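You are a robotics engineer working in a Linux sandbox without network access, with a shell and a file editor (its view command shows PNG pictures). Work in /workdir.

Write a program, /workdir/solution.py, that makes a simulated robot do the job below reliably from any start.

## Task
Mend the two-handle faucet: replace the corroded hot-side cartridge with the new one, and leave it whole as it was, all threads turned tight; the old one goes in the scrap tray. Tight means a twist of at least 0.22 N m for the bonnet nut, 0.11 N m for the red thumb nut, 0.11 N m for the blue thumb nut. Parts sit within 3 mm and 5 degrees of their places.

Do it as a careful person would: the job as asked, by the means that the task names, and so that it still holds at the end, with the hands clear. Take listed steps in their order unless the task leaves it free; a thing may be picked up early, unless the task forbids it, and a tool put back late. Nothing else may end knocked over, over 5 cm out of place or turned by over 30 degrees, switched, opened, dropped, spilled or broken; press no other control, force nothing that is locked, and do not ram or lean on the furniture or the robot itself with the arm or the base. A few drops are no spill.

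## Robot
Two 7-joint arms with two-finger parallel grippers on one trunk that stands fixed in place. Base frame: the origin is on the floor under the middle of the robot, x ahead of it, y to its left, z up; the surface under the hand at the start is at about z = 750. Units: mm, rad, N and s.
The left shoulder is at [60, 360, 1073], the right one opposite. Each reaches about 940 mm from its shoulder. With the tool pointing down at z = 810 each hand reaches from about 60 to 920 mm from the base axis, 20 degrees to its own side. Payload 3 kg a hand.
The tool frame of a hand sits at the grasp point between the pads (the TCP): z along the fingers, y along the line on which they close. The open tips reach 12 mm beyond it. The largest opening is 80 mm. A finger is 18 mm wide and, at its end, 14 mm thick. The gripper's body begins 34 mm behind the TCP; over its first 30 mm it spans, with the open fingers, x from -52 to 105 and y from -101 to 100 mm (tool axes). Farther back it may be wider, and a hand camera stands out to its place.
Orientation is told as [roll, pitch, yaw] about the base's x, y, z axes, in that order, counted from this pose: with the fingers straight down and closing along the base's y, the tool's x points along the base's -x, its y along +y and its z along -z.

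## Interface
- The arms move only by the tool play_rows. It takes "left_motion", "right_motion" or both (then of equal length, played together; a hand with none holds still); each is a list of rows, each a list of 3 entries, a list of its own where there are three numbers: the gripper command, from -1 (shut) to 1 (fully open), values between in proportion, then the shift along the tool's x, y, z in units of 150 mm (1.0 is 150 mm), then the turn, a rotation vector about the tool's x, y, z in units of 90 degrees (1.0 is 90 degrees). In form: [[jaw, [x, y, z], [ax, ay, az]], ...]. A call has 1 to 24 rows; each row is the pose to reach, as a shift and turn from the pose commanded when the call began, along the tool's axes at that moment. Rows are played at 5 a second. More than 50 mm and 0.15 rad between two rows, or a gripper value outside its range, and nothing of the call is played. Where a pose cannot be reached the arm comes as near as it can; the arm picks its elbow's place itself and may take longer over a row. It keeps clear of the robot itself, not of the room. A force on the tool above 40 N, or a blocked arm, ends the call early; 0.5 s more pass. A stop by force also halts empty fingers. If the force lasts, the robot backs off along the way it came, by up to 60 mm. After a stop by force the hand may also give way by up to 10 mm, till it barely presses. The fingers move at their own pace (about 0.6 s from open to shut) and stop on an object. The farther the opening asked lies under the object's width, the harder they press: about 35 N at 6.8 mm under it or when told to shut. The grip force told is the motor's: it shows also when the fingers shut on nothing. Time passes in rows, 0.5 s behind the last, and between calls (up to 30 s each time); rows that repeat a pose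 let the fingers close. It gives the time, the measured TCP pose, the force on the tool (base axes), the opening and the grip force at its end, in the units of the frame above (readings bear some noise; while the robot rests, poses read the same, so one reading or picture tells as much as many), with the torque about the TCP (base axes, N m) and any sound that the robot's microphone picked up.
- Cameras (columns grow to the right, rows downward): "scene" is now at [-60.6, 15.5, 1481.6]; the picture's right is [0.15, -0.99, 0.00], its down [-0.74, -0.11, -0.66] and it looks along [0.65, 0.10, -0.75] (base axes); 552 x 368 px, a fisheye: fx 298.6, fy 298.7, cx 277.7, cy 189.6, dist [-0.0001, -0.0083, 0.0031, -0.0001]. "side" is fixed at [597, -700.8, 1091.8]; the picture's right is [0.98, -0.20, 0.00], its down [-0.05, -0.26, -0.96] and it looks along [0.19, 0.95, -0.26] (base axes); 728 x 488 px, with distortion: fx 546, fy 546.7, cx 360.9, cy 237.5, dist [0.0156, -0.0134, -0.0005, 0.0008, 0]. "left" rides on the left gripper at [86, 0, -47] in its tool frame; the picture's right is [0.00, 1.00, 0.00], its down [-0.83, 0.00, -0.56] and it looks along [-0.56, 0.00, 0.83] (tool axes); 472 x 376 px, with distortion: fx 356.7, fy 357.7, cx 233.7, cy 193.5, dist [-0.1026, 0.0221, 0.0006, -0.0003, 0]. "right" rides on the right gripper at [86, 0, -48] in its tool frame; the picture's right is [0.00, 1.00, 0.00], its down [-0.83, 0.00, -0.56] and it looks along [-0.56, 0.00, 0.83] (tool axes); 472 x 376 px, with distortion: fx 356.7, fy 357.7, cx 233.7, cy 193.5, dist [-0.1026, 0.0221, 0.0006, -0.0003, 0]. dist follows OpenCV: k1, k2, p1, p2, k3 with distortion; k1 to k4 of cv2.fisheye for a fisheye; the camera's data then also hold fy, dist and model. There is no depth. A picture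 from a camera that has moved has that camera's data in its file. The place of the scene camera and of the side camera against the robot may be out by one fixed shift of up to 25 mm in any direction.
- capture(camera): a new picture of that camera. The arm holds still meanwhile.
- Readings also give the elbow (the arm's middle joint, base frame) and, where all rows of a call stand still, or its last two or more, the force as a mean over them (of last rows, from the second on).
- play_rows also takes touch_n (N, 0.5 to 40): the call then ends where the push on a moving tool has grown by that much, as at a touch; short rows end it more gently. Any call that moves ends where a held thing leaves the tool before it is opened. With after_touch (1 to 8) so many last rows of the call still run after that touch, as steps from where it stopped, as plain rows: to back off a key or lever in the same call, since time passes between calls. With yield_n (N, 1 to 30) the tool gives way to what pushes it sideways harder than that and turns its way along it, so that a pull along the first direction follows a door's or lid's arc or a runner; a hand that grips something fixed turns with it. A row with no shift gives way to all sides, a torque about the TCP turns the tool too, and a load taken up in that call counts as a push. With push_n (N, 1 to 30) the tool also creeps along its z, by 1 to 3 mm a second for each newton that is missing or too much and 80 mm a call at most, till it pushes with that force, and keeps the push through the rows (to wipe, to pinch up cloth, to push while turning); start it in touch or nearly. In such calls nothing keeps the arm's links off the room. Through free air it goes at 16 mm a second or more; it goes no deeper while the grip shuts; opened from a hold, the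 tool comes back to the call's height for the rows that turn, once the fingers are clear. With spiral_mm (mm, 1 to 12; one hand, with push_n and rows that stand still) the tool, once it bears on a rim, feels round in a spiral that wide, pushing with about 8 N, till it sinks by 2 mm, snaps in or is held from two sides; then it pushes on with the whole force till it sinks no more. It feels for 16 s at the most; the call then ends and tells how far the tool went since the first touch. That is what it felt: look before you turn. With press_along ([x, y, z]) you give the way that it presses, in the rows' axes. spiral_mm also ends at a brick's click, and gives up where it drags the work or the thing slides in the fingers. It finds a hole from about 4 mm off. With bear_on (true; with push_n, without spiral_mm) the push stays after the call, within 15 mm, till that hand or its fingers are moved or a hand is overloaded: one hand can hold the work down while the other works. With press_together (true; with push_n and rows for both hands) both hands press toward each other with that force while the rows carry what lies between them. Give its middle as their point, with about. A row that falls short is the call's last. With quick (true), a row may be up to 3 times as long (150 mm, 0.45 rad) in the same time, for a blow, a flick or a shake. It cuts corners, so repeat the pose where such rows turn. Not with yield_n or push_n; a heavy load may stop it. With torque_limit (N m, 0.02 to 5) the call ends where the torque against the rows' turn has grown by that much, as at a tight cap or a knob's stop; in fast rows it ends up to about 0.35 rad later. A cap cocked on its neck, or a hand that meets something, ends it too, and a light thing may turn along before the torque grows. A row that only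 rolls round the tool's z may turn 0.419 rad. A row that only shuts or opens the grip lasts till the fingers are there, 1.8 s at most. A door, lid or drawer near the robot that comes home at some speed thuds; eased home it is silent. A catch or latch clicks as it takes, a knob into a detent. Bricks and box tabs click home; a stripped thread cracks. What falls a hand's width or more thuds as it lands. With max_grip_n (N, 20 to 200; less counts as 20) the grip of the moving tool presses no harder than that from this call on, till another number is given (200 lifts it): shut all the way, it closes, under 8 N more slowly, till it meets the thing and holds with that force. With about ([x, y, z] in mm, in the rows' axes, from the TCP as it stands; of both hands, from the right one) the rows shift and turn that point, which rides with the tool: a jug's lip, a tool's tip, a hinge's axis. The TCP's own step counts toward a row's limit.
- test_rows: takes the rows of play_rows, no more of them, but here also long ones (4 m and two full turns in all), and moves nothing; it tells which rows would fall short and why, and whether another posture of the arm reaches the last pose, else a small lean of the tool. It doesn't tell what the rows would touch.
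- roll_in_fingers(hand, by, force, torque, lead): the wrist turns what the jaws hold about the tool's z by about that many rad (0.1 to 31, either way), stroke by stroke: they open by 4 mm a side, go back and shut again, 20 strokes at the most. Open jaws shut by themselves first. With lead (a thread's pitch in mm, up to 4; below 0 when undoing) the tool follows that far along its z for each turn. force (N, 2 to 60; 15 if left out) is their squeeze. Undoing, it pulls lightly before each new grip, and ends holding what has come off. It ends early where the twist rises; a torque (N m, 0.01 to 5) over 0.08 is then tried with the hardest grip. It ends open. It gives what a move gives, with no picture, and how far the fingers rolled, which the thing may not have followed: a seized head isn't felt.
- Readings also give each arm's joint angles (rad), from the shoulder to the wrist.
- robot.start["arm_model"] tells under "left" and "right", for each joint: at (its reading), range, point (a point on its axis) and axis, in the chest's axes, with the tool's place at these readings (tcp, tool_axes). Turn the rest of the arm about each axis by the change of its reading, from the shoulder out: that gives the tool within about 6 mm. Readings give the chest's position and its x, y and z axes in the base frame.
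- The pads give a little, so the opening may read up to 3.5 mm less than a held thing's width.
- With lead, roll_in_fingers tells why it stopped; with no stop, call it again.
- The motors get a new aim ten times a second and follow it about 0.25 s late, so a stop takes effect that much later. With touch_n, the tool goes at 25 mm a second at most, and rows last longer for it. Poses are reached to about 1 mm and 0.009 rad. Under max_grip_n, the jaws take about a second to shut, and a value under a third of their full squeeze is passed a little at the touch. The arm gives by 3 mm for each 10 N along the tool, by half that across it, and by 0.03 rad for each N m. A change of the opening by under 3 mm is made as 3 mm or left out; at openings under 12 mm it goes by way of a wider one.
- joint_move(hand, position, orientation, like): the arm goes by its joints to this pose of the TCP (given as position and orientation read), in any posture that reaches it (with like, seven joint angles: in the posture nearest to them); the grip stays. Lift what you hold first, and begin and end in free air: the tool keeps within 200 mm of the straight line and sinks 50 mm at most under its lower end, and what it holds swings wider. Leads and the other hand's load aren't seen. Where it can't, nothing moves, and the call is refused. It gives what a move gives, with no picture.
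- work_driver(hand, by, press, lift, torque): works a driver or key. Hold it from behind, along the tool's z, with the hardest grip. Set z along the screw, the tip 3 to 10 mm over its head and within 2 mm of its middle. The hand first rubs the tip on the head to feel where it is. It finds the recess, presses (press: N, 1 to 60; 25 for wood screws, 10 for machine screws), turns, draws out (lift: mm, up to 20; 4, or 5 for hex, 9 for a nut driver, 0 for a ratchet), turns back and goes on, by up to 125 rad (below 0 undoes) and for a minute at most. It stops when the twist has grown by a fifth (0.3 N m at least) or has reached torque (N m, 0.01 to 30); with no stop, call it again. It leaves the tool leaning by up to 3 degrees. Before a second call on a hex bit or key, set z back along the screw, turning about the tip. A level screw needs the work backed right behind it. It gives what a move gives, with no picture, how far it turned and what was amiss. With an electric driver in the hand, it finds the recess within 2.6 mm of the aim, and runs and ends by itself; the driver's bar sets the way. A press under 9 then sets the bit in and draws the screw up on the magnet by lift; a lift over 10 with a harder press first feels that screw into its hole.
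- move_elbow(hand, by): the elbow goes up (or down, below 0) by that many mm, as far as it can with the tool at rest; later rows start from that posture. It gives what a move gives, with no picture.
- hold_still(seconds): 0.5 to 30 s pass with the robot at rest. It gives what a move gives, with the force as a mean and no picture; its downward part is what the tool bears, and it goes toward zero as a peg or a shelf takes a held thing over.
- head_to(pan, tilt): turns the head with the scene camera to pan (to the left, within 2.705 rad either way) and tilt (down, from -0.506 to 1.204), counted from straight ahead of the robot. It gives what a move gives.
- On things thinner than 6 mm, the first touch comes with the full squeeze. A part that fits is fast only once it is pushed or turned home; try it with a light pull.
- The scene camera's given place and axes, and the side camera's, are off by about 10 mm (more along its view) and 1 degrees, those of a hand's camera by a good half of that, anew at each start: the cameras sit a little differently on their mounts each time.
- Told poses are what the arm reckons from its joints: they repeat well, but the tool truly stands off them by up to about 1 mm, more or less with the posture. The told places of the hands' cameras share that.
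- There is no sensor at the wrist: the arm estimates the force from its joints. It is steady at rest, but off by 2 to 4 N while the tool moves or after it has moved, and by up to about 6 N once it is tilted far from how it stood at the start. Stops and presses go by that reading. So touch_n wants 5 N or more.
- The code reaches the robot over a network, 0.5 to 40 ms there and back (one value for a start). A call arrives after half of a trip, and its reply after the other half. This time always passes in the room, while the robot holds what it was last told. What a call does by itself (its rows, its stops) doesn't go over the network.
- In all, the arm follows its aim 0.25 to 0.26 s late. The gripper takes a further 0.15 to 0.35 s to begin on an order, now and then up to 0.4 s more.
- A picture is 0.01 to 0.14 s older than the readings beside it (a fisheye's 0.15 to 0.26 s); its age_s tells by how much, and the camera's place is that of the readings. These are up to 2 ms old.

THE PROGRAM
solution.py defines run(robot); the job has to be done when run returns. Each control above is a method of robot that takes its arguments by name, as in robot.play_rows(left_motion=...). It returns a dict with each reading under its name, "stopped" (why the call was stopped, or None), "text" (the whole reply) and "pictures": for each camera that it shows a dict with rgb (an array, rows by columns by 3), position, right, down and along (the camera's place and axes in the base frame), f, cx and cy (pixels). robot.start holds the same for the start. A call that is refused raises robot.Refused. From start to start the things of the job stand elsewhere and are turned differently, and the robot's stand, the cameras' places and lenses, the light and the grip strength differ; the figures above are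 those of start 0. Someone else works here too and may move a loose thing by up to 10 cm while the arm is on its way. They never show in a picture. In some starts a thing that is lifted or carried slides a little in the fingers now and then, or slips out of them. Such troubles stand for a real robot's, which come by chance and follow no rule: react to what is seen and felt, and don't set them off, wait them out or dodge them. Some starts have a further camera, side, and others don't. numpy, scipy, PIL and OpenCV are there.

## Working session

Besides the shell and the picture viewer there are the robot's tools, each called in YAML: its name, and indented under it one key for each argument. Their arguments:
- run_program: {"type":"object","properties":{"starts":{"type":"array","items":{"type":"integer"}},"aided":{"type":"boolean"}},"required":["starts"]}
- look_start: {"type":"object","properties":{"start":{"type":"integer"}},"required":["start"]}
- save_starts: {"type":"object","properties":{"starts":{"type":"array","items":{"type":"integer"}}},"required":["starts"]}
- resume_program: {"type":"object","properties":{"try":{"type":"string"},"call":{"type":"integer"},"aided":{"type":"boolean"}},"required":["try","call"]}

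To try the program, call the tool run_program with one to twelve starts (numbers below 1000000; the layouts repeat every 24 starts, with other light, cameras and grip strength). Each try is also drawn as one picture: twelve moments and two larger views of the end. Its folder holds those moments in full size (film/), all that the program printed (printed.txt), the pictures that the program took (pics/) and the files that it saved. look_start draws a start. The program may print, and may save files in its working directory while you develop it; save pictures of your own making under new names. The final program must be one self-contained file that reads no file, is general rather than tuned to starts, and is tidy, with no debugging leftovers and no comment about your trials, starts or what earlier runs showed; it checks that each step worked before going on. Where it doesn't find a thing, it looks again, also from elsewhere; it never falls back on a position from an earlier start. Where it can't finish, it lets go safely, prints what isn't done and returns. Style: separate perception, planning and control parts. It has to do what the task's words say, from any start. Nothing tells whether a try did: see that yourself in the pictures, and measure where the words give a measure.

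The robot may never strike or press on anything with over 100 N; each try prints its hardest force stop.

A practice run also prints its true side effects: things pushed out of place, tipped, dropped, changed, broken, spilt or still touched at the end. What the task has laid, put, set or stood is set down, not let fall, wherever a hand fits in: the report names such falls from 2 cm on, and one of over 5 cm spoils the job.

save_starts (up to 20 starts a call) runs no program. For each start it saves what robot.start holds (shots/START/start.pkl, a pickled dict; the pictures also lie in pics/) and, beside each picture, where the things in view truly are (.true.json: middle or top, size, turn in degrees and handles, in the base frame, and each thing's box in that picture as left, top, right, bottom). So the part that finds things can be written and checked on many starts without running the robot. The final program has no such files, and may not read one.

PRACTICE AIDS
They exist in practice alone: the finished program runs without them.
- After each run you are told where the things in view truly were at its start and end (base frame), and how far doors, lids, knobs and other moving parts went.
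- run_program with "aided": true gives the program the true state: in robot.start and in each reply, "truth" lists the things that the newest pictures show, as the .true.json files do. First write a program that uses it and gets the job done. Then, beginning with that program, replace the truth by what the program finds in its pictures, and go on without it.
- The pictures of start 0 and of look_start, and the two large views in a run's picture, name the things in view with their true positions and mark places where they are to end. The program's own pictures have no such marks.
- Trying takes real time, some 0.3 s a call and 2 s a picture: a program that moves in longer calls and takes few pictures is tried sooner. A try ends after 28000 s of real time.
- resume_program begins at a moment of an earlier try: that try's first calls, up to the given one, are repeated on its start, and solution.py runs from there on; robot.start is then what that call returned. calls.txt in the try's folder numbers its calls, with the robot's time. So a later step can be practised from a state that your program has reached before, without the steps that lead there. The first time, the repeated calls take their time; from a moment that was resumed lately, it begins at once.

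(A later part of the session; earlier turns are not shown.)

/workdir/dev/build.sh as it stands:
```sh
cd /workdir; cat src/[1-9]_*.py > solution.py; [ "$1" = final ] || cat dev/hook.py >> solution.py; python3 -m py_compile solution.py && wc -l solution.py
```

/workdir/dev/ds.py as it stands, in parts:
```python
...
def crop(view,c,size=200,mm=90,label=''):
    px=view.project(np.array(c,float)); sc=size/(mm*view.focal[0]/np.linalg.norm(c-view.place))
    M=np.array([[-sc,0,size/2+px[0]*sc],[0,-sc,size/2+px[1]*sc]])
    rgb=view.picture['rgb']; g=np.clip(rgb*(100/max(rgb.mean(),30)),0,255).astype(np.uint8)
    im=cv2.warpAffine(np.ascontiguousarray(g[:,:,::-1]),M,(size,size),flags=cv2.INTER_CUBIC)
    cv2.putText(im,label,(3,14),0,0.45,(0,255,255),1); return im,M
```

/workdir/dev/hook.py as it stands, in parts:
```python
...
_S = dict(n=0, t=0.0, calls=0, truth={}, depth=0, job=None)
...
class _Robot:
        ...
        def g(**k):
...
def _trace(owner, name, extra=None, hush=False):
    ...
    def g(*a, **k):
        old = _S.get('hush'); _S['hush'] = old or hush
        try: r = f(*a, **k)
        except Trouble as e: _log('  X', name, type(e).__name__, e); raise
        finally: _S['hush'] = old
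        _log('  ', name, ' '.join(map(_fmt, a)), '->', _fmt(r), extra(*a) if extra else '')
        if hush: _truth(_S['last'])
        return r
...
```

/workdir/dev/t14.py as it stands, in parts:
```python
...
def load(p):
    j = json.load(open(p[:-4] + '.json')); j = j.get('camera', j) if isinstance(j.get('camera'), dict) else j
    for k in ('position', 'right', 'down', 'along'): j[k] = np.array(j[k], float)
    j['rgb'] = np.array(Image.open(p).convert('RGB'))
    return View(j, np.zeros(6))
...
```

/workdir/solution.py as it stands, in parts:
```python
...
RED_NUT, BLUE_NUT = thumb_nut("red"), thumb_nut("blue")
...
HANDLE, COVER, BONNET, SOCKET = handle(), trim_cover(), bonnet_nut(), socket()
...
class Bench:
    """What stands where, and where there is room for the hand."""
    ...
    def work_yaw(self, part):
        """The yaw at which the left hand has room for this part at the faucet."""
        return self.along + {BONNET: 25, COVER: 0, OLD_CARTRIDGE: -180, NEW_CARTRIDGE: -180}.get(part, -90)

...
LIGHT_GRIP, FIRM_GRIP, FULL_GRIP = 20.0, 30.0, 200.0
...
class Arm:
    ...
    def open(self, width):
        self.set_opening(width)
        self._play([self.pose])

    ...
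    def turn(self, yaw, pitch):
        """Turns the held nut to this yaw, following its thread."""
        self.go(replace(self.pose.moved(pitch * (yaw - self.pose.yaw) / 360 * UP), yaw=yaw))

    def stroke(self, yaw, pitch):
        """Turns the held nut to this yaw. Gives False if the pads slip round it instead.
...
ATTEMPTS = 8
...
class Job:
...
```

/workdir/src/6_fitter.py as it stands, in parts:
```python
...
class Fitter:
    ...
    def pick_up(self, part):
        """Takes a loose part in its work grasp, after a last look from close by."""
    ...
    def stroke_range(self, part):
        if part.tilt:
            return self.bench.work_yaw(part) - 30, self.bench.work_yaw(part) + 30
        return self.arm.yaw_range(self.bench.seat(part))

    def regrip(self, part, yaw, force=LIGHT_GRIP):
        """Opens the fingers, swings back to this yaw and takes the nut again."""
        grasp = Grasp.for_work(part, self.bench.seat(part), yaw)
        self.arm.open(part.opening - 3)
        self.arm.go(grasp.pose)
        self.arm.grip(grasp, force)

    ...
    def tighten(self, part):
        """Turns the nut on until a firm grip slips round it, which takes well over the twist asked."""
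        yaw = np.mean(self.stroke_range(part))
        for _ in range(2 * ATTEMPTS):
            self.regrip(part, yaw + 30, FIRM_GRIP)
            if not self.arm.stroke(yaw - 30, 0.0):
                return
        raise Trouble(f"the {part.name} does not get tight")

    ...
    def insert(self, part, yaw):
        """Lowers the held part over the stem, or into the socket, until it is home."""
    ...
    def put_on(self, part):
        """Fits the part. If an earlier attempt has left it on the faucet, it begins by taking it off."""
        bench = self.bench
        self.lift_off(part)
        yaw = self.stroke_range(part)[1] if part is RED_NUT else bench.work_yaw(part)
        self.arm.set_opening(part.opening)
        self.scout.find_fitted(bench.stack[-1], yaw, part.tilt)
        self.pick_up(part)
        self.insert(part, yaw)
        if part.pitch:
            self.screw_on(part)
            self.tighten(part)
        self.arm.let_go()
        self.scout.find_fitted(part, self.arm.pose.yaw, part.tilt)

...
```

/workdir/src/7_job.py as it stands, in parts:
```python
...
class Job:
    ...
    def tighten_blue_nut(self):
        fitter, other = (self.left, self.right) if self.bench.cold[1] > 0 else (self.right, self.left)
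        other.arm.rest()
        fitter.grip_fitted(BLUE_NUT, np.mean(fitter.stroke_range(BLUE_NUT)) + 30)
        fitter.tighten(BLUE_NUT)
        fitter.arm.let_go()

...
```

```bash
cd /workdir && python3 - <<'E'
def sub(path, old, new):
    s = open(path).read(); assert s.count(old) == 1, (path, old); open(path, 'w').write(s.replace(old, new))
sub('src/6_fitter.py', '''        """Turns the nut on until a firm grip slips round it, which takes well over the twist asked."""
        yaw = np.mean(self.stroke_range(part))
        for _ in range(2 * ATTEMPTS):
            self.regrip(part, yaw + 30, FIRM_GRIP)
            if not self.arm.stroke(yaw - 30, 0.0):
                return
        raise''', '''        """Turns the nut on until a firm grip slips over its corners, which takes well over the twist asked."""
        yaw, flat = np.mean(self.stroke_range(part)), 360 / part.flats
        for _ in range(2 * ATTEMPTS):
            self.regrip(part, yaw + flat, FIRM_GRIP)
            if not self.arm.stroke(yaw - flat, 0.0):
                return self.arm.turn(yaw - flat, 0.0)
        raise''')
sub('src/7_job.py', "np.mean(fitter.stroke_range(BLUE_NUT)) + 30)", "np.mean(fitter.stroke_range(BLUE_NUT)))")
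E
bash dev/build.sh final && cp solution.py dev/final_037.py && diff dev/final_032.py solution.py; awk 'length>120' solution.py | wc -l
```

```text
1697 solution.py
193c193,194
<     return Part("handle", shape, shape, Shape(stem(89.0, 26.5) + (body,), "white"), 89.0, 21.0, 42.8)
---
>     return Part("handle", shape, shape, Shape(stem(89.0, 26.5) + (body,), "white"),
>                 89.0, 21.0, 42.8, flats=10)
478a480,489
> def spot_corner(view, part, foot):
>     """The bearing of one of the corners of an upright part with flats."""
>     corners = (part.width / 2 / np.cos(np.pi / part.flats), part.shape.height, part.flats)
>     top = Shape(((corners,),))
>     phases = np.linspace(0, 2 * np.pi, 24, endpoint=False)
>     support = [edge_support(view, *outline(view, top, foot, leaning(0, yaw)), foot[None])[0]
>                for yaw in np.degrees(phases) / part.flats]
>     return np.degrees(np.angle(np.exp(1j * phases) @ support)) / part.flats
> 
> 
1277a1289,1297
>     def find_turn(self, part):
>         """How the topmost part on the hot side is turned: a corner's bearing from the faucet's length."""
>         bench = self.bench
>         self.arm.set_opening(part.opening)
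>         self.find_fitted(part, bench.work_yaw(part), part.tilt)
>         foot = bench.seat(part)
>         view = self.view_of(foot + part.shape.height * UP, bench.work_yaw(part), part.tilt)
>         return spot_corner(view, part, foot) - bench.along
> 
1485,1486c1505,1506
<         """Turns the nut on until a firm grip slips round it, which takes well over the twist asked."""
<         yaw = np.mean(self.stroke_range(part))
---
>         """Turns the nut on until a firm grip slips over its corners, which takes well over the twist asked."""
>         yaw, flat = np.mean(self.stroke_range(part)), 360 / part.flats
1488,1490c1508,1510
<             self.regrip(part, yaw + 30, FIRM_GRIP)
<             if not self.arm.stroke(yaw - 30, 0.0):
<                 return
---
>             self.regrip(part, yaw + flat, FIRM_GRIP)
>             if not self.arm.stroke(yaw - flat, 0.0):
>                 return self.arm.turn(yaw - flat, 0.0)
1549a1570,1581
>     def turn_as_before(self, part, before):
>         """Turns a fitted part round the stem until its flats stand as they stood."""
>         yaw, period = self.bench.work_yaw(part), 360 / part.flats
>         for _ in range(ATTEMPTS):
>             off = (self.scout.find_turn(part) - before + period / 2) % period - period / 2
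>             if abs(off) < 2.5:
>                 return
>             self.close_on(Grasp.for_work(part, self.bench.seat(part), yaw + off))
>             self.arm.turn(yaw, 0.0)
>             self.arm.let_go()
>         raise Trouble(f"the {part.name} does not turn to where it stood")
> 
1572a1605
>         self.handle_turn = None
1575c1608
<         off, on = (RED_NUT, HANDLE, COVER, BONNET, OLD_CARTRIDGE), (NEW_CARTRIDGE, BONNET, COVER, HANDLE)
---
>         off, on = (HANDLE, COVER, BONNET, OLD_CARTRIDGE), (NEW_CARTRIDGE, BONNET, COVER, HANDLE)
1578a1612,1613
>             ("take off the red thumb nut", partial(self.left.take_off, RED_NUT)),
>             ("note how the handle is turned", self.note_handle_turn),
1581a1617
>             ("turn the handle as it was", self.restore_handle_turn),
1594a1631,1636
>     def note_handle_turn(self):
>         self.handle_turn = self.left.scout.find_turn(HANDLE)
> 
>     def restore_handle_turn(self):
>         self.left.turn_as_before(HANDLE, self.handle_turn)
> 
1625c1667
<         fitter.grip_fitted(BLUE_NUT, np.mean(fitter.stroke_range(BLUE_NUT)) + 30)
---
>         fitter.grip_fitted(BLUE_NUT, np.mean(fitter.stroke_range(BLUE_NUT)))
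0
```

run_program:
  starts: [160,161,162,163,164,165,166,167,168,169,170,171]
  aided: false

```text
start 160: the program ran to its end; ended at 831 s after 633 calls; force stops 0; side effects: none; picture: runs/037_start160/film.png
truly, at the start (base frame, mm): two-handle faucet middle [730.0, 60.0, 816.0], turned -90.0 degrees; new cartridge middle [751.0, 283.0, 790.0], turned -3.0 degrees; trim cover middle [773.0, 162.0, 818.0], turned -90.0 degrees; faucet handle middle [773.0, 162.0, 852.0], turned -90.0 degrees; trim cover middle [773.0, -42.0, 818.0], turned -90.0 degrees; faucet handle middle [773.0, -42.0, 852.0], turned -90.0 degrees; red thumb nut middle [773.0, 162.0, 874.0], turned -90.0 degrees; blue thumb nut middle [773.0, -42.0, 874.0], turned -90.0 degrees; scrap tray inside top [740.0, -180.0, 754.0], turned -90.0 degrees; scrap tray middle [740.0, -180.0, 761.0], turned -90.0 degrees; spares dish middle [751.0, 283.0, 757.0], turned -93.0 degrees
truly, at the end (base frame, mm): two-handle faucet middle [731.0, 61.0, 816.0], turned -90.0 degrees; new cartridge middle [775.0, 163.0, 838.0], turned -3.0 degrees; trim cover middle [776.0, 163.0, 818.0], turned -90.0 degrees; faucet handle middle [775.0, 163.0, 852.0], turned -91.0 degrees; trim cover middle [774.0, -41.0, 818.0], turned -91.0 degrees; faucet handle middle [773.0, -41.0, 852.0], turned -91.0 degrees; red thumb nut middle [775.0, 162.0, 874.0], turned 155.0 degrees; blue thumb nut middle [773.0, -41.0, 874.0], turned -105.0 degrees; corroded hot-side cartridge middle [734.0, -181.0, 790.0], turned -91.0 degrees; scrap tray inside top [740.0, -180.0, 754.0], turned -90.0 degrees
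truly, parts that move: brown carton back bottom flap turns from 90 (shut) to 0 (open) degrees: 0 at the start, 0 to 0 on the way, 0 at the end; brown carton front bottom flap turns from 90 (shut) to 0 (open) degrees: 0 at the start, 0 to 0 on the way, 0 at the end; brown carton left bottom flap turns from 90 (shut) to 0 (open) degrees: 0 at the start, 0 to 0 on the way, 0 at the end
The faucet is mended and the old cartridge is in the scrap tray.

start 161: the program ran to its end; ended at 832 s after 645 calls; force stops 0; side effects: none; picture: runs/037_start161/film.png
truly, at the start (base frame, mm): two-handle faucet middle [730.0, 60.0, 816.0], turned -90.0 degrees; new cartridge middle [754.0, 308.0, 790.0], turned 11.0 degrees; trim cover middle [773.0, 162.0, 818.0], turned -90.0 degrees; faucet handle middle [773.0, 162.0, 852.0], turned -90.0 degrees; trim cover middle [773.0, -42.0, 818.0], turned -90.0 degrees; faucet handle middle [773.0, -42.0, 852.0], turned -90.0 degrees; red thumb nut middle [773.0, 162.0, 874.0], turned -90.0 degrees; blue thumb nut middle [773.0, -42.0, 874.0], turned -90.0 degrees; scrap tray inside top [740.0, -180.0, 754.0], turned -90.0 degrees; scrap tray middle [740.0, -180.0, 761.0], turned -90.0 degrees; spares dish middle [754.0, 308.0, 757.0], turned -79.0 degrees
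truly, at the end (base frame, mm): two-handle faucet middle [731.0, 61.0, 816.0], turned -90.0 degrees; new cartridge middle [774.0, 162.0, 838.0], turned 11.0 degrees; trim cover middle [774.0, 162.0, 818.0], turned -90.0 degrees; faucet handle middle [774.0, 162.0, 852.0], turned -90.0 degrees; trim cover middle [773.0, -41.0, 818.0], turned -90.0 degrees; faucet handle middle [773.0, -41.0, 852.0], turned -90.0 degrees; red thumb nut middle [774.0, 162.0, 874.0], turned 156.0 degrees; blue thumb nut middle [773.0, -41.0, 874.0], turned -108.0 degrees; corroded hot-side cartridge middle [738.0, -180.0, 790.0], turned -90.0 degrees; scrap tray inside top [740.0, -180.0, 754.0], turned -90.0 degrees
truly, parts that move: brown carton back bottom flap turns from 90 (shut) to 0 (open) degrees: 0 at the start, 0 to 0 on the way, 0 at the end; brown carton front bottom flap turns from 90 (shut) to 0 (open) degrees: 0 at the start, 0 to 0 on the way, 0 at the end; brown carton left bottom flap turns from 90 (shut) to 0 (open) degrees: 0 at the start, 0 to 0 on the way, 0 at the end
The faucet is mended and the old cartridge is in the scrap tray.

start 162: the program ran to its end; ended at 1174 s after 806 calls; force stops 0; side effects: none; picture: runs/037_start162/film.png
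truly, at the start (base frame, mm): two-handle faucet middle [730.0, 60.0, 816.0], turned -90.0 degrees; new cartridge middle [769.0, 304.0, 790.0], turned 27.0 degrees; trim cover middle [773.0, 162.0, 818.0], turned -90.0 degrees; faucet handle middle [773.0, 162.0, 852.0], turned -90.0 degrees; trim cover middle [773.0, -42.0, 818.0], turned -90.0 degrees; faucet handle middle [773.0, -42.0, 852.0], turned -90.0 degrees; red thumb nut middle [773.0, 162.0, 874.0], turned -90.0 degrees; blue thumb nut middle [773.0, -42.0, 874.0], turned -90.0 degrees; scrap tray inside top [740.0, -180.0, 754.0], turned -90.0 degrees; scrap tray middle [740.0, -180.0, 761.0], turned -90.0 degrees
truly, at the end (base frame, mm): two-handle faucet middle [729.0, 61.0, 816.0], turned -90.0 degrees; new cartridge middle [771.0, 162.0, 838.0], turned 34.0 degrees; trim cover middle [772.0, 163.0, 818.0], turned -90.0 degrees; faucet handle middle [771.0, 161.0, 852.0], turned -90.0 degrees; trim cover middle [773.0, -40.0, 818.0], turned -90.0 degrees; faucet handle middle [773.0, -41.0, 852.0], turned -90.0 degrees; red thumb nut middle [771.0, 162.0, 874.0], turned 149.0 degrees; blue thumb nut middle [773.0, -41.0, 874.0], turned -112.0 degrees; corroded hot-side cartridge middle [736.0, -182.0, 790.0], turned -91.0 degrees; scrap tray inside top [740.0, -180.0, 754.0], turned -90.0 degrees
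truly, parts that move: brown carton back bottom flap turns from 90 (shut) to 0 (open) degrees: 0 at the start, 0 to 0 on the way, 0 at the end; brown carton front bottom flap turns from 90 (shut) to 0 (open) degrees: 0 at the start, 0 to 0 on the way, 0 at the end; brown carton left bottom flap turns from 90 (shut) to 0 (open) degrees: 0 at the start, 0 to 0 on the way, 0 at the end
While trying to fit the bonnet nut: the bonnet nut does not go home.
While trying to fit the bonnet nut: the bonnet nut has slipped out of the fingers.
While trying to fit the bonnet nut: the bonnet nut is no longer in its place.
While trying to fit the bonnet nut: the bonnet nut does not go home.
The faucet is mended and the old cartridge is in the scrap tray.

start 163: the program ran to its end; ended at 884 s after 653 calls; force stops 0; side effects: none; picture: runs/037_start163/film.png
truly, at the start (base frame, mm): two-handle faucet middle [730.0, 10.0, 816.0], turned -90.0 degrees; new cartridge middle [756.0, 235.0, 790.0], turned 3.0 degrees; trim cover middle [773.0, 112.0, 818.0], turned -90.0 degrees; faucet handle middle [773.0, 112.0, 852.0], turned -90.0 degrees; trim cover middle [773.0, -92.0, 818.0], turned -90.0 degrees; faucet handle middle [773.0, -92.0, 852.0], turned -90.0 degrees; red thumb nut middle [773.0, 112.0, 874.0], turned -90.0 degrees; blue thumb nut middle [773.0, -92.0, 874.0], turned -90.0 degrees; scrap tray inside top [740.0, -230.0, 754.0], turned -90.0 degrees; spares dish middle [756.0, 235.0, 757.0], turned -87.0 degrees; scrap tray middle [740.0, -230.0, 761.0], turned -90.0 degrees
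truly, at the end (base frame, mm): two-handle faucet middle [733.0, 12.0, 816.0], turned -91.0 degrees; new cartridge middle [777.0, 113.0, 838.0], turned 3.0 degrees; trim cover middle [777.0, 113.0, 818.0], turned -90.0 degrees; faucet handle middle [777.0, 112.0, 852.0], turned -54.0 degrees; trim cover middle [774.0, -90.0, 818.0], turned -91.0 degrees; faucet handle middle [774.0, -90.0, 852.0], turned -91.0 degrees; red thumb nut middle [777.0, 113.0, 874.0], turned 152.0 degrees; blue thumb nut middle [774.0, -90.0, 874.0], turned -110.0 degrees; corroded hot-side cartridge middle [735.0, -233.0, 790.0], turned -91.0 degrees; scrap tray inside top [740.0, -230.0, 754.0], turned -90.0 degrees
truly, parts that move: brown carton back bottom flap turns from 90 (shut) to 0 (open) degrees: 0 at the start, 0 to 0 on the way, 0 at the end; brown carton front bottom flap turns from 90 (shut) to 0 (open) degrees: 0 at the start, 0 to 0 on the way, 0 at the end; brown carton left bottom flap turns from 90 (shut) to 0 (open) degrees: 0 at the start, 0 to 0 on the way, 0 at the end
The faucet is mended and the old cartridge is in the scrap tray.

start 164: the program ran to its end; ended at 866 s after 653 calls; force stops 0; side effects: none; picture: runs/037_start164/film.png
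truly, at the start (base frame, mm): two-handle faucet middle [730.0, 60.0, 816.0], turned -90.0 degrees; new cartridge middle [770.0, 306.0, 790.0], turned -8.0 degrees; trim cover middle [773.0, 162.0, 818.0], turned -90.0 degrees; faucet handle middle [773.0, 162.0, 852.0], turned -90.0 degrees; trim cover middle [773.0, -42.0, 818.0], turned -90.0 degrees; faucet handle middle [773.0, -42.0, 852.0], turned -90.0 degrees; red thumb nut middle [773.0, 162.0, 874.0], turned -90.0 degrees; blue thumb nut middle [773.0, -42.0, 874.0], turned -90.0 degrees; scrap tray inside top [740.0, -180.0, 754.0], turned -90.0 degrees; scrap tray middle [740.0, -180.0, 761.0], turned -90.0 degrees; spares dish middle [770.0, 306.0, 757.0], turned -98.0 degrees
truly, at the end (base frame, mm): two-handle faucet middle [731.0, 61.0, 816.0], turned -90.0 degrees; new cartridge middle [774.0, 162.0, 838.0], turned -8.0 degrees; trim cover middle [774.0, 162.0, 818.0], turned -90.0 degrees; faucet handle middle [773.0, 163.0, 852.0], turned -90.0 degrees; trim cover middle [774.0, -41.0, 818.0], turned -90.0 degrees; faucet handle middle [774.0, -41.0, 852.0], turned -90.0 degrees; red thumb nut middle [774.0, 162.0, 874.0], turned 152.0 degrees; blue thumb nut middle [774.0, -41.0, 874.0], turned -109.0 degrees; corroded hot-side cartridge middle [742.0, -182.0, 790.0], turned -90.0 degrees; scrap tray inside top [740.0, -180.0, 754.0], turned -90.0 degrees
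truly, parts that move: brown carton back bottom flap turns from 90 (shut) to 0 (open) degrees: 0 at the start, 0 to 0 on the way, 0 at the end; brown carton front bottom flap turns from 90 (shut) to 0 (open) degrees: 0 at the start, 0 to 0 on the way, 0 at the end; brown carton left bottom flap turns from 90 (shut) to 0 (open) degrees: 0 at the start, 0 to 0 on the way, 0 at the end
While trying to take off the trim cover: the trim cover has slipped out of the fingers.
The faucet is mended and the old cartridge is in the scrap tray.

start 165: the program ran to its end; ended at 952 s after 677 calls; force stops 0; side effects: none; picture: runs/037_start165/film.png
truly, at the start (base frame, mm): two-handle faucet middle [730.0, 10.0, 816.0], turned -90.0 degrees; new cartridge middle [765.0, 255.0, 790.0], turned -12.0 degrees; trim cover middle [773.0, 112.0, 818.0], turned -90.0 degrees; faucet handle middle [773.0, 112.0, 852.0], turned -90.0 degrees; trim cover middle [773.0, -92.0, 818.0], turned -90.0 degrees; faucet handle middle [773.0, -92.0, 852.0], turned -90.0 degrees; red thumb nut middle [773.0, 112.0, 874.0], turned -90.0 degrees; blue thumb nut middle [773.0, -92.0, 874.0], turned -90.0 degrees; scrap tray inside top [740.0, -230.0, 754.0], turned -90.0 degrees; spares dish middle [765.0, 255.0, 757.0], turned -102.0 degrees; scrap tray middle [740.0, -230.0, 761.0], turned -90.0 degrees
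truly, at the end (base frame, mm): two-handle faucet middle [729.0, 10.0, 816.0], turned -90.0 degrees; new cartridge middle [772.0, 112.0, 838.0], turned -12.0 degrees; trim cover middle [772.0, 112.0, 818.0], turned -90.0 degrees; faucet handle middle [771.0, 112.0, 852.0], turned -91.0 degrees; trim cover middle [772.0, -92.0, 818.0], turned -90.0 degrees; faucet handle middle [772.0, -92.0, 852.0], turned -90.0 degrees; red thumb nut middle [772.0, 112.0, 874.0], turned 150.0 degrees; blue thumb nut middle [772.0, -92.0, 874.0], turned -112.0 degrees; corroded hot-side cartridge middle [733.0, -220.0, 790.0], turned -90.0 degrees; scrap tray inside top [740.0, -230.0, 754.0], turned -90.0 degrees
truly, parts that move: brown carton back bottom flap turns from 90 (shut) to 0 (open) degrees: 0 at the start, 0 to 0 on the way, 0 at the end; brown carton front bottom flap turns from 90 (shut) to 0 (open) degrees: 0 at the start, 0 to 0 on the way, 0 at the end; brown carton left bottom flap turns from 90 (shut) to 0 (open) degrees: 0 at the start, 0 to 0 on the way, 0 at the end
While trying to fit the red thumb nut: the red thumb nut is not between the fingers.
The faucet is mended and the old cartridge is in the scrap tray.

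start 166: the program ran to its end; ended at 895 s after 657 calls; force stops 0; side effects: none; picture: runs/037_start166/film.png
truly, at the start (base frame, mm): two-handle faucet middle [730.0, -40.0, 816.0], turned -90.0 degrees; new cartridge middle [766.0, 205.0, 790.0], turned -1.0 degrees; trim cover middle [773.0, 62.0, 818.0], turned -90.0 degrees; faucet handle middle [773.0, 62.0, 852.0], turned -90.0 degrees; trim cover middle [773.0, -142.0, 818.0], turned -90.0 degrees; faucet handle middle [773.0, -142.0, 852.0], turned -90.0 degrees; red thumb nut middle [773.0, 62.0, 874.0], turned -90.0 degrees; blue thumb nut middle [773.0, -142.0, 874.0], turned -90.0 degrees; scrap tray inside top [740.0, -280.0, 754.0], turned -90.0 degrees; spares dish middle [766.0, 205.0, 757.0], turned -91.0 degrees; scrap tray middle [740.0, -280.0, 761.0], turned -90.0 degrees
truly, at the end (base frame, mm): two-handle faucet middle [729.0, -40.0, 816.0], turned -90.0 degrees; new cartridge middle [772.0, 62.0, 838.0], turned -1.0 degrees; trim cover middle [773.0, 62.0, 818.0], turned -89.0 degrees; faucet handle middle [773.0, 62.0, 852.0], turned -90.0 degrees; trim cover middle [773.0, -141.0, 818.0], turned -90.0 degrees; faucet handle middle [773.0, -141.0, 852.0], turned -90.0 degrees; red thumb nut middle [772.0, 62.0, 874.0], turned -180.0 degrees; blue thumb nut middle [773.0, -141.0, 874.0], turned -111.0 degrees; corroded hot-side cartridge middle [735.0, -280.0, 790.0], turned -90.0 degrees; scrap tray inside top [740.0, -280.0, 754.0], turned -90.0 degrees
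truly, parts that move: brown carton back bottom flap turns from 90 (shut) to 0 (open) degrees: 0 at the start, 0 to 0 on the way, 0 at the end; brown carton front bottom flap turns from 90 (shut) to 0 (open) degrees: 0 at the start, 0 to 0 on the way, 0 at the end; brown carton left bottom flap turns from 90 (shut) to 0 (open) degrees: 0 at the start, 0 to 0 on the way, 0 at the end
While trying to fit the red thumb nut: the red thumb nut is no longer in its place.
The faucet is mended and the old cartridge is in the scrap tray.

start 167: the program ran to its end; ended at 996 s after 713 calls; force stops 0; side effects: none; picture: runs/037_start167/film.png
truly, at the start (base frame, mm): two-handle faucet middle [730.0, 10.0, 816.0], turned -90.0 degrees; new cartridge middle [768.0, 264.0, 790.0], turned -8.0 degrees; trim cover middle [773.0, 112.0, 818.0], turned -90.0 degrees; faucet handle middle [773.0, 112.0, 852.0], turned -90.0 degrees; trim cover middle [773.0, -92.0, 818.0], turned -90.0 degrees; faucet handle middle [773.0, -92.0, 852.0], turned -90.0 degrees; red thumb nut middle [773.0, 112.0, 874.0], turned -90.0 degrees; blue thumb nut middle [773.0, -92.0, 874.0], turned -90.0 degrees; scrap tray inside top [740.0, -230.0, 754.0], turned -90.0 degrees; spares dish middle [768.0, 264.0, 757.0], turned -98.0 degrees; scrap tray middle [740.0, -230.0, 761.0], turned -90.0 degrees
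truly, at the end (base frame, mm): two-handle faucet middle [729.0, 11.0, 816.0], turned -90.0 degrees; new cartridge middle [771.0, 112.0, 838.0], turned -14.0 degrees; trim cover middle [770.0, 113.0, 818.0], turned -90.0 degrees; faucet handle middle [771.0, 113.0, 852.0], turned -90.0 degrees; trim cover middle [772.0, -90.0, 818.0], turned -90.0 degrees; faucet handle middle [772.0, -90.0, 852.0], turned -90.0 degrees; red thumb nut middle [771.0, 113.0, 874.0], turned 161.0 degrees; blue thumb nut middle [772.0, -90.0, 874.0], turned -106.0 degrees; corroded hot-side cartridge middle [735.0, -231.0, 790.0], turned -90.0 degrees; scrap tray inside top [740.0, -230.0, 754.0], turned -90.0 degrees
truly, parts that move: brown carton back bottom flap turns from 90 (shut) to 0 (open) degrees: 0 at the start, 0 to 0 on the way, 0 at the end; brown carton front bottom flap turns from 90 (shut) to 0 (open) degrees: 0 at the start, 0 to 0 on the way, 0 at the end; brown carton left bottom flap turns from 90 (shut) to 0 (open) degrees: 0 at the start, 0 to 0 on the way, 0 at the end
While trying to fit the new cartridge: the new cartridge has slipped out of the fingers.
While trying to fit the red thumb nut: the red thumb nut is no longer in its place.
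The faucet is mended and the old cartridge is in the scrap tray.

start 168: the program ran to its end; ended at 845 s after 633 calls; force stops 0; side effects: none; picture: runs/037_start168/film.png
truly, at the start (base frame, mm): two-handle faucet middle [730.0, 60.0, 816.0], turned -90.0 degrees; new cartridge middle [773.0, 296.0, 790.0], turned -3.0 degrees; trim cover middle [773.0, 162.0, 818.0], turned -90.0 degrees; faucet handle middle [773.0, 162.0, 852.0], turned -90.0 degrees; trim cover middle [773.0, -42.0, 818.0], turned -90.0 degrees; faucet handle middle [773.0, -42.0, 852.0], turned -90.0 degrees; red thumb nut middle [773.0, 162.0, 874.0], turned -90.0 degrees; blue thumb nut middle [773.0, -42.0, 874.0], turned -90.0 degrees; scrap tray inside top [740.0, -180.0, 754.0], turned -90.0 degrees; scrap tray middle [740.0, -180.0, 761.0], turned -90.0 degrees; spares dish middle [773.0, 296.0, 757.0], turned -93.0 degrees
truly, at the end (base frame, mm): two-handle faucet middle [731.0, 62.0, 816.0], turned -90.0 degrees; new cartridge middle [775.0, 162.0, 838.0], turned -4.0 degrees; trim cover middle [775.0, 163.0, 818.0], turned -90.0 degrees; faucet handle middle [775.0, 163.0, 852.0], turned -90.0 degrees; trim cover middle [773.0, -40.0, 818.0], turned -90.0 degrees; faucet handle middle [773.0, -40.0, 852.0], turned -91.0 degrees; red thumb nut middle [775.0, 163.0, 874.0], turned 152.0 degrees; blue thumb nut middle [773.0, -40.0, 874.0], turned -109.0 degrees; corroded hot-side cartridge middle [736.0, -180.0, 790.0], turned -90.0 degrees; scrap tray inside top [740.0, -180.0, 754.0], turned -90.0 degrees
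truly, parts that move: brown carton back bottom flap turns from 90 (shut) to 0 (open) degrees: 0 at the start, 0 to 0 on the way, 0 at the end; brown carton front bottom flap turns from 90 (shut) to 0 (open) degrees: 0 at the start, 0 to 0 on the way, 0 at the end; brown carton left bottom flap turns from 90 (shut) to 0 (open) degrees: 0 at the start, 0 to 0 on the way, 0 at the end
The faucet is mended and the old cartridge is in the scrap tray.

start 169: the program ran to its end; ended at 863 s after 635 calls; force stops 0; side effects: none; picture: runs/037_start169/film.png
truly, at the start (base frame, mm): two-handle faucet middle [730.0, 60.0, 816.0], turned -90.0 degrees; new cartridge middle [746.0, 286.0, 790.0], turned -5.0 degrees; trim cover middle [773.0, 162.0, 818.0], turned -90.0 degrees; faucet handle middle [773.0, 162.0, 852.0], turned -90.0 degrees; trim cover middle [773.0, -42.0, 818.0], turned -90.0 degrees; faucet handle middle [773.0, -42.0, 852.0], turned -90.0 degrees; red thumb nut middle [773.0, 162.0, 874.0], turned -90.0 degrees; blue thumb nut middle [773.0, -42.0, 874.0], turned -90.0 degrees; scrap tray inside top [740.0, -180.0, 754.0], turned -90.0 degrees; scrap tray middle [740.0, -180.0, 761.0], turned -90.0 degrees; spares dish middle [746.0, 286.0, 757.0], turned -95.0 degrees
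truly, at the end (base frame, mm): two-handle faucet middle [730.0, 61.0, 816.0], turned -90.0 degrees; new cartridge middle [773.0, 163.0, 838.0], turned -5.0 degrees; trim cover middle [774.0, 163.0, 818.0], turned -90.0 degrees; faucet handle middle [773.0, 164.0, 852.0], turned -91.0 degrees; trim cover middle [773.0, -40.0, 818.0], turned -90.0 degrees; faucet handle middle [773.0, -40.0, 852.0], turned -90.0 degrees; red thumb nut middle [773.0, 163.0, 874.0], turned 159.0 degrees; blue thumb nut middle [773.0, -40.0, 874.0], turned -104.0 degrees; corroded hot-side cartridge middle [736.0, -181.0, 790.0], turned -91.0 degrees; scrap tray inside top [740.0, -180.0, 754.0], turned -90.0 degrees
truly, parts that move: brown carton back bottom flap turns from 90 (shut) to 0 (open) degrees: 0 at the start, 0 to 0 on the way, 0 at the end; brown carton front bottom flap turns from 90 (shut) to 0 (open) degrees: 0 at the start, 0 to 0 on the way, 0 at the end; brown carton left bottom flap turns from 90 (shut) to 0 (open) degrees: 0 at the start, 0 to 0 on the way, 0 at the end
The faucet is mended and the old cartridge is in the scrap tray.

start 170: the program ran to its end; ended at 927 s after 671 calls; force stops 0; side effects: none; picture: runs/037_start170/film.png
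truly, at the start (base frame, mm): two-handle faucet middle [730.0, 60.0, 816.0], turned -90.0 degrees; new cartridge middle [771.0, 292.0, 790.0], turned -1.0 degrees; trim cover middle [773.0, 162.0, 818.0], turned -90.0 degrees; faucet handle middle [773.0, 162.0, 852.0], turned -90.0 degrees; trim cover middle [773.0, -42.0, 818.0], turned -90.0 degrees; faucet handle middle [773.0, -42.0, 852.0], turned -90.0 degrees; red thumb nut middle [773.0, 162.0, 874.0], turned -90.0 degrees; blue thumb nut middle [773.0, -42.0, 874.0], turned -90.0 degrees; scrap tray inside top [740.0, -180.0, 754.0], turned -90.0 degrees; scrap tray middle [740.0, -180.0, 761.0], turned -90.0 degrees; spares dish middle [771.0, 292.0, 757.0], turned -91.0 degrees
truly, at the end (base frame, mm): two-handle faucet middle [730.0, 61.0, 816.0], turned -90.0 degrees; new cartridge middle [772.0, 163.0, 838.0], turned -16.0 degrees; trim cover middle [772.0, 164.0, 818.0], turned -90.0 degrees; faucet handle middle [772.0, 163.0, 852.0], turned -90.0 degrees; trim cover middle [773.0, -40.0, 818.0], turned -90.0 degrees; faucet handle middle [773.0, -40.0, 852.0], turned -90.0 degrees; red thumb nut middle [772.0, 163.0, 874.0], turned 152.0 degrees; blue thumb nut middle [773.0, -40.0, 874.0], turned -109.0 degrees; corroded hot-side cartridge middle [734.0, -182.0, 790.0], turned -90.0 degrees; scrap tray inside top [740.0, -180.0, 754.0], turned -90.0 degrees
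truly, parts that move: brown carton back bottom flap turns from 90 (shut) to 0 (open) degrees: 0 at the start, 0 to 0 on the way, 0 at the end; brown carton front bottom flap turns from 90 (shut) to 0 (open) degrees: 0 at the start, 0 to 0 on the way, 0 at the end; brown carton left bottom flap turns from 90 (shut) to 0 (open) degrees: 0 at the start, 0 to 0 on the way, 0 at the end
While trying to fit the new cartridge: the new cartridge has slipped out of the fingers.
The faucet is mended and the old cartridge is in the scrap tray.

start 171: the program ran to its end; ended at 853 s after 634 calls; force stops 0; side effects: none; picture: runs/037_start171/film.png
truly, at the start (base frame, mm): two-handle faucet middle [730.0, 60.0, 816.0], turned -90.0 degrees; new cartridge middle [758.0, 302.0, 790.0], turned 28.0 degrees; trim cover middle [773.0, 162.0, 818.0], turned -90.0 degrees; faucet handle middle [773.0, 162.0, 852.0], turned -90.0 degrees; trim cover middle [773.0, -42.0, 818.0], turned -90.0 degrees; faucet handle middle [773.0, -42.0, 852.0], turned -90.0 degrees; red thumb nut middle [773.0, 162.0, 874.0], turned -90.0 degrees; blue thumb nut middle [773.0, -42.0, 874.0], turned -90.0 degrees; scrap tray inside top [740.0, -180.0, 754.0], turned -90.0 degrees; scrap tray middle [740.0, -180.0, 761.0], turned -90.0 degrees; spares dish middle [758.0, 302.0, 757.0], turned -62.0 degrees
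truly, at the end (base frame, mm): two-handle faucet middle [730.0, 62.0, 816.0], turned -90.0 degrees; new cartridge middle [773.0, 163.0, 838.0], turned 28.0 degrees; trim cover middle [773.0, 163.0, 818.0], turned -92.0 degrees; faucet handle middle [773.0, 163.0, 852.0], turned -90.0 degrees; trim cover middle [773.0, -40.0, 818.0], turned -90.0 degrees; faucet handle middle [773.0, -40.0, 852.0], turned -90.0 degrees; red thumb nut middle [773.0, 163.0, 874.0], turned 151.0 degrees; blue thumb nut middle [773.0, -40.0, 874.0], turned -109.0 degrees; corroded hot-side cartridge middle [737.0, -180.0, 790.0], turned -90.0 degrees; scrap tray inside top [740.0, -180.0, 754.0], turned -90.0 degrees
truly, parts that move: brown carton back bottom flap turns from 90 (shut) to 0 (open) degrees: 0 at the start, 0 to 0 on the way, 0 at the end; brown carton front bottom flap turns from 90 (shut) to 0 (open) degrees: 0 at the start, 0 to 0 on the way, 0 at the end; brown carton left bottom flap turns from 90 (shut) to 0 (open) degrees: 0 at the start, 0 to 0 on the way, 0 at the end
The faucet is mended and the old cartridge is in the scrap tray.
```

```bash
cd /workdir && python3 - <<'E'
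from PIL import Image, ImageDraw
import glob
d='runs/037_start163/pics/'
ps=sorted(glob.glob(d+'*_left.png'), key=lambda p:int(p.split('/')[-1].split('_')[0]))
print([p.split('/')[-1][:3] for p in ps])
sel=ps[13:18]+ps[-15:]
W,H=378,301
im=Image.new('RGB',(W*5,H*4))
for i,n in enumerate(sel):
    p=Image.open(n).convert('RGB').resize((W,H)); ImageDraw.Draw(p).text((4,4),n.split('/')[-1],fill=(255,255,0))
    im.paste(p,((i%5)*W,(i//5)*H))
im.save('dev/m163.png')
im=Image.new('RGB',(480*4,330*3))
for i,s in enumerate(range(160,172)):
    p=Image.open(f'runs/037_start{s}/film.png').convert('RGB').crop((20,600,620,1000)).crop((60,50,540,380)); ImageDraw.Draw(p).text((4,4),str(s),fill=(255,255,255))
    im.paste(p,((i%4)*480,(i//4)*330))
im.save('dev/m037.png')
E
cmp solution.py dev/final_037.py && echo same
```

```text
['000', '004', '006', '008', '011', '013', '015', '018', '028', '030', '032', '036', '084', '088', '090', '092', '107', '111', '126', '129', '234', '238', '254', '258', '297', '300', '303', '317', '320', '323', '326', '535', '537', '540', '543', '558', '560', '563', '566', '577', '579', '581', '590', '592', '594', '597', '600', '679']
same
```

View /workdir/dev/m163.png

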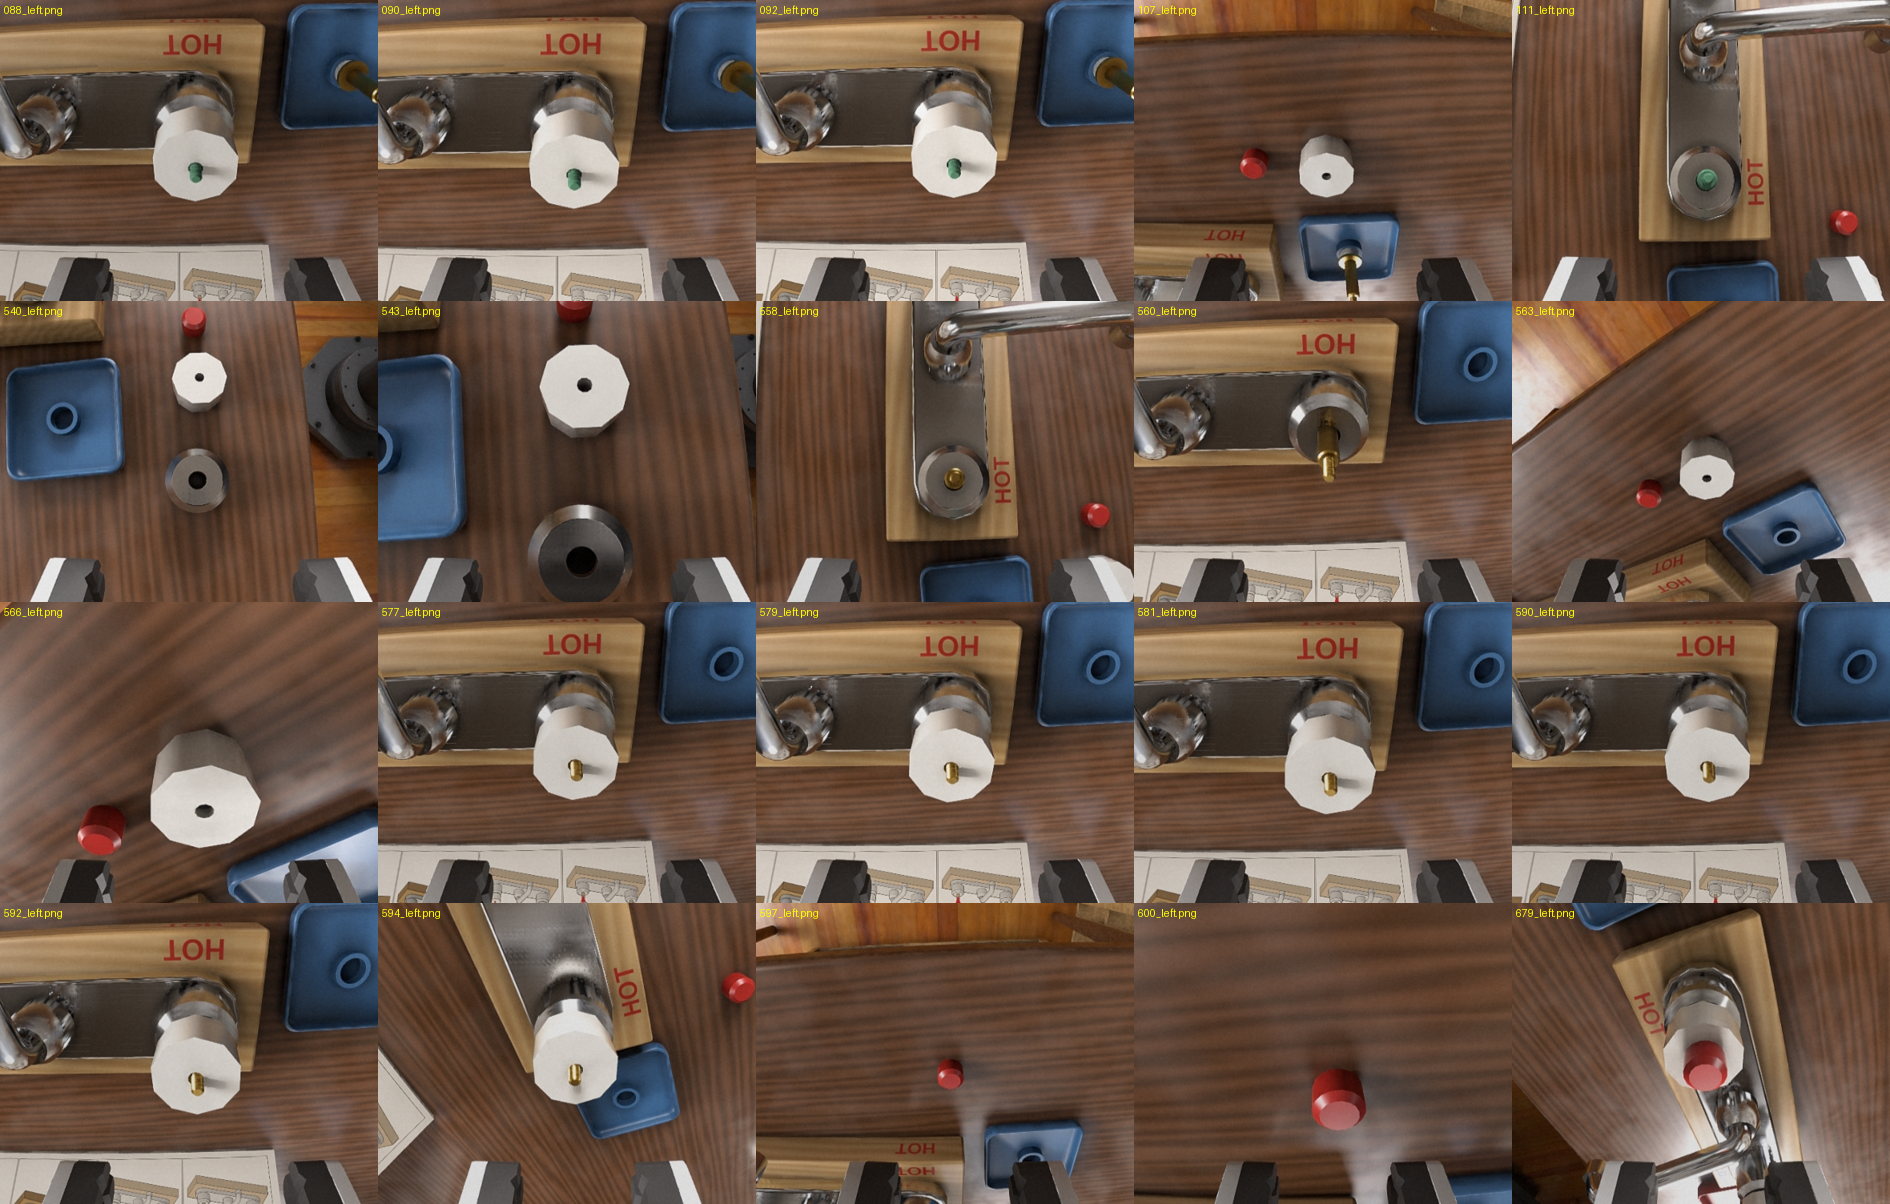

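View /workdir/dev/m037.png

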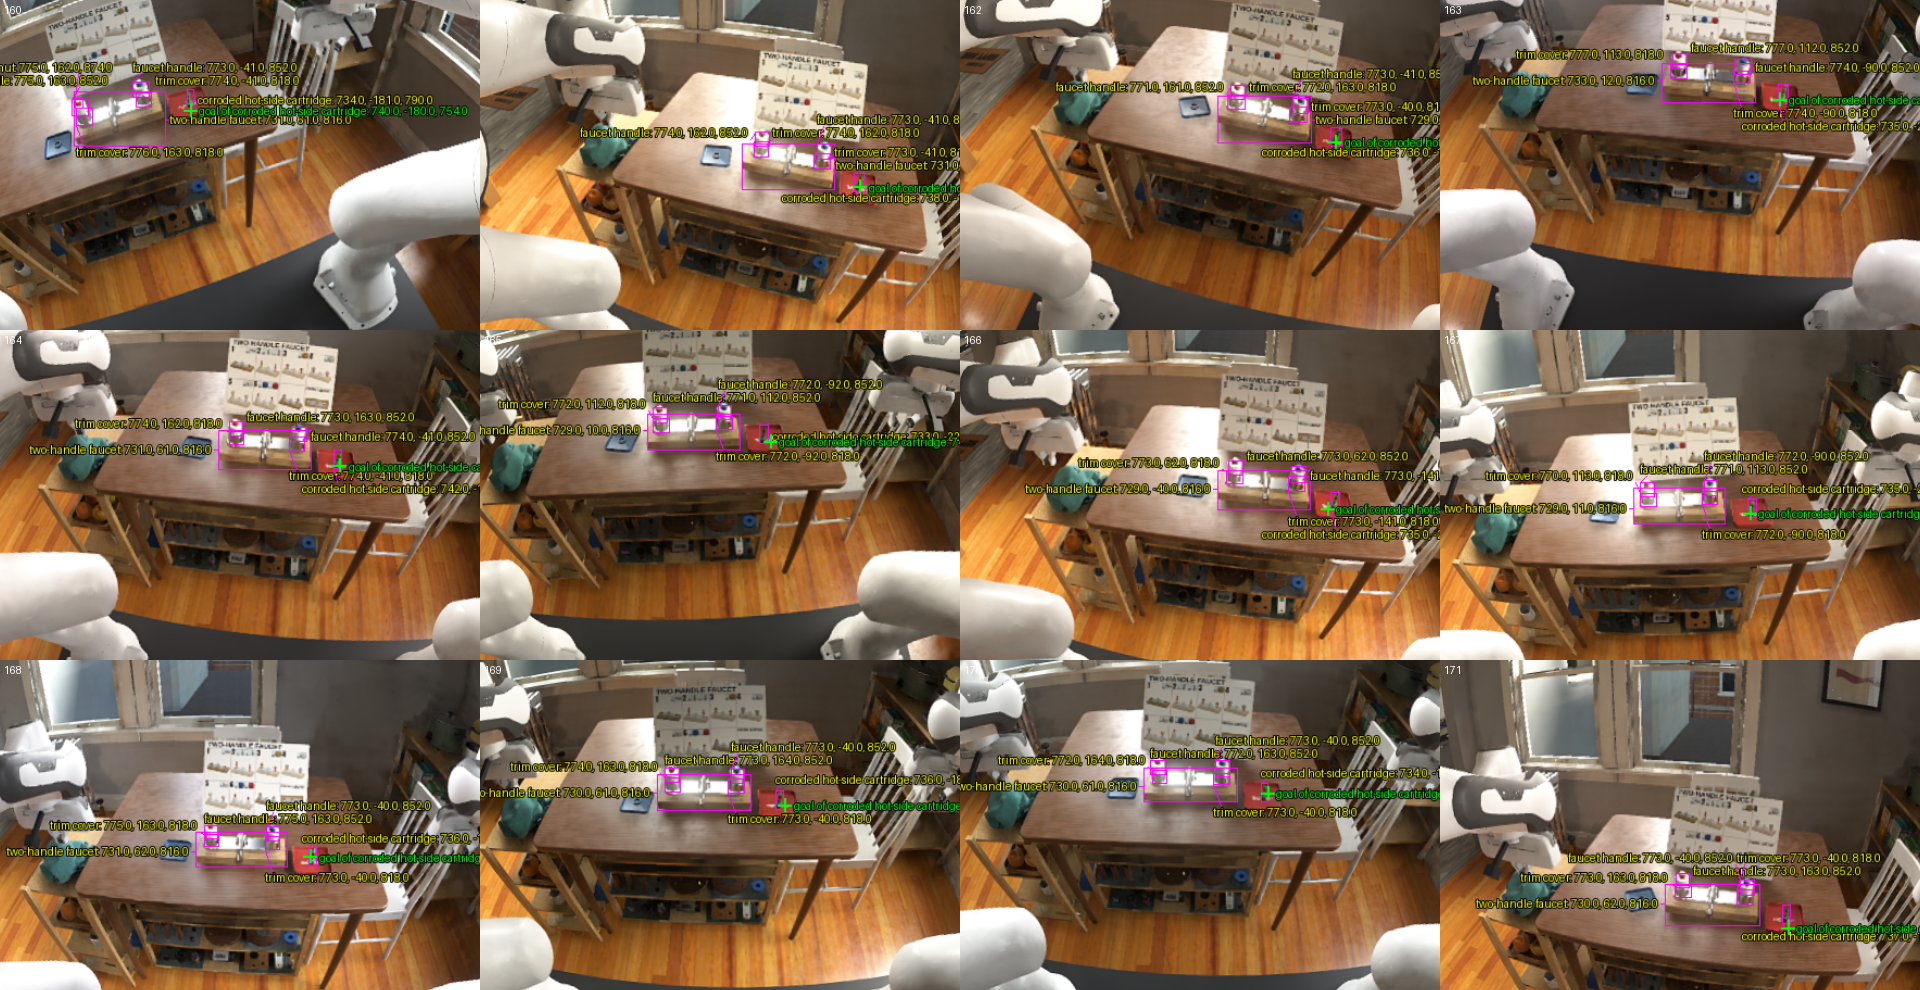

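```bash
cd /workdir && python3 - <<'E'
def sub(path, old, new):
    s = open(path).read(); assert s.count(old) == 1, (path, old); open(path, 'w').write(s.replace(old, new))
sub('src/6_fitter.py', '''        self.pick_up(part)
        self.insert(part, yaw)
''', '''        self.pick_up(part)
        if part is HANDLE:      # it is carried without a turn, as far as the spout leaves room for the camera
            yaw = np.clip(self.arm.pose.yaw, yaw - 45, yaw + 45)
        self.insert(part, yaw)
''')
E
cat > dev/exp9.py <<'E'

# ---- experiment: the handle is picked up at another yaw ----
_trace(Scout, 'find_turn')
_wg = Bench.work_grasps
def _other(self, part, foot, low, high):
    gs = list(_wg(self, part, foot, low, high))
    if part is HANDLE:
        d = (30, -30, 45, -45, 15, -15)[_S['k']]
        gs.sort(key=lambda g: abs(g.pose.yaw - self.work_yaw(part) - d))
    return gs
Bench.work_grasps = _other
_all = Job.steps
def _short(self):
    _S['k'] = KS[round(self.robot.start['left_position'][0], 1)]
    keep = ('find the faucet', 'find the new', 'take off the red', 'note how', 'take off the handle', 'fit the handle', 'turn the handle')
    return [(n, f) for n, f in _all(self) if n.startswith(keep)]
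Job.steps = _short
E
python3 - <<'E'
import pickle, os
ks={}
for k,s in enumerate((72,76,82,84,85,86)):
    ks[round(float(pickle.load(open(f'/workdir/shots/{s}/start.pkl','rb'))['left_position'][0]),1)]=k
print(ks); open('/workdir/dev/exp9.py','a').write(f'KS = {ks!r}\n')
E
bash dev/build.sh && cat dev/exp9.py >> solution.py && python3 -m py_compile solution.py
```

```text
{607.1: 0, 460.8: 1, 633.6: 2, 602.0: 3, 573.8: 4, 539.6: 5}
1785 solution.py
```

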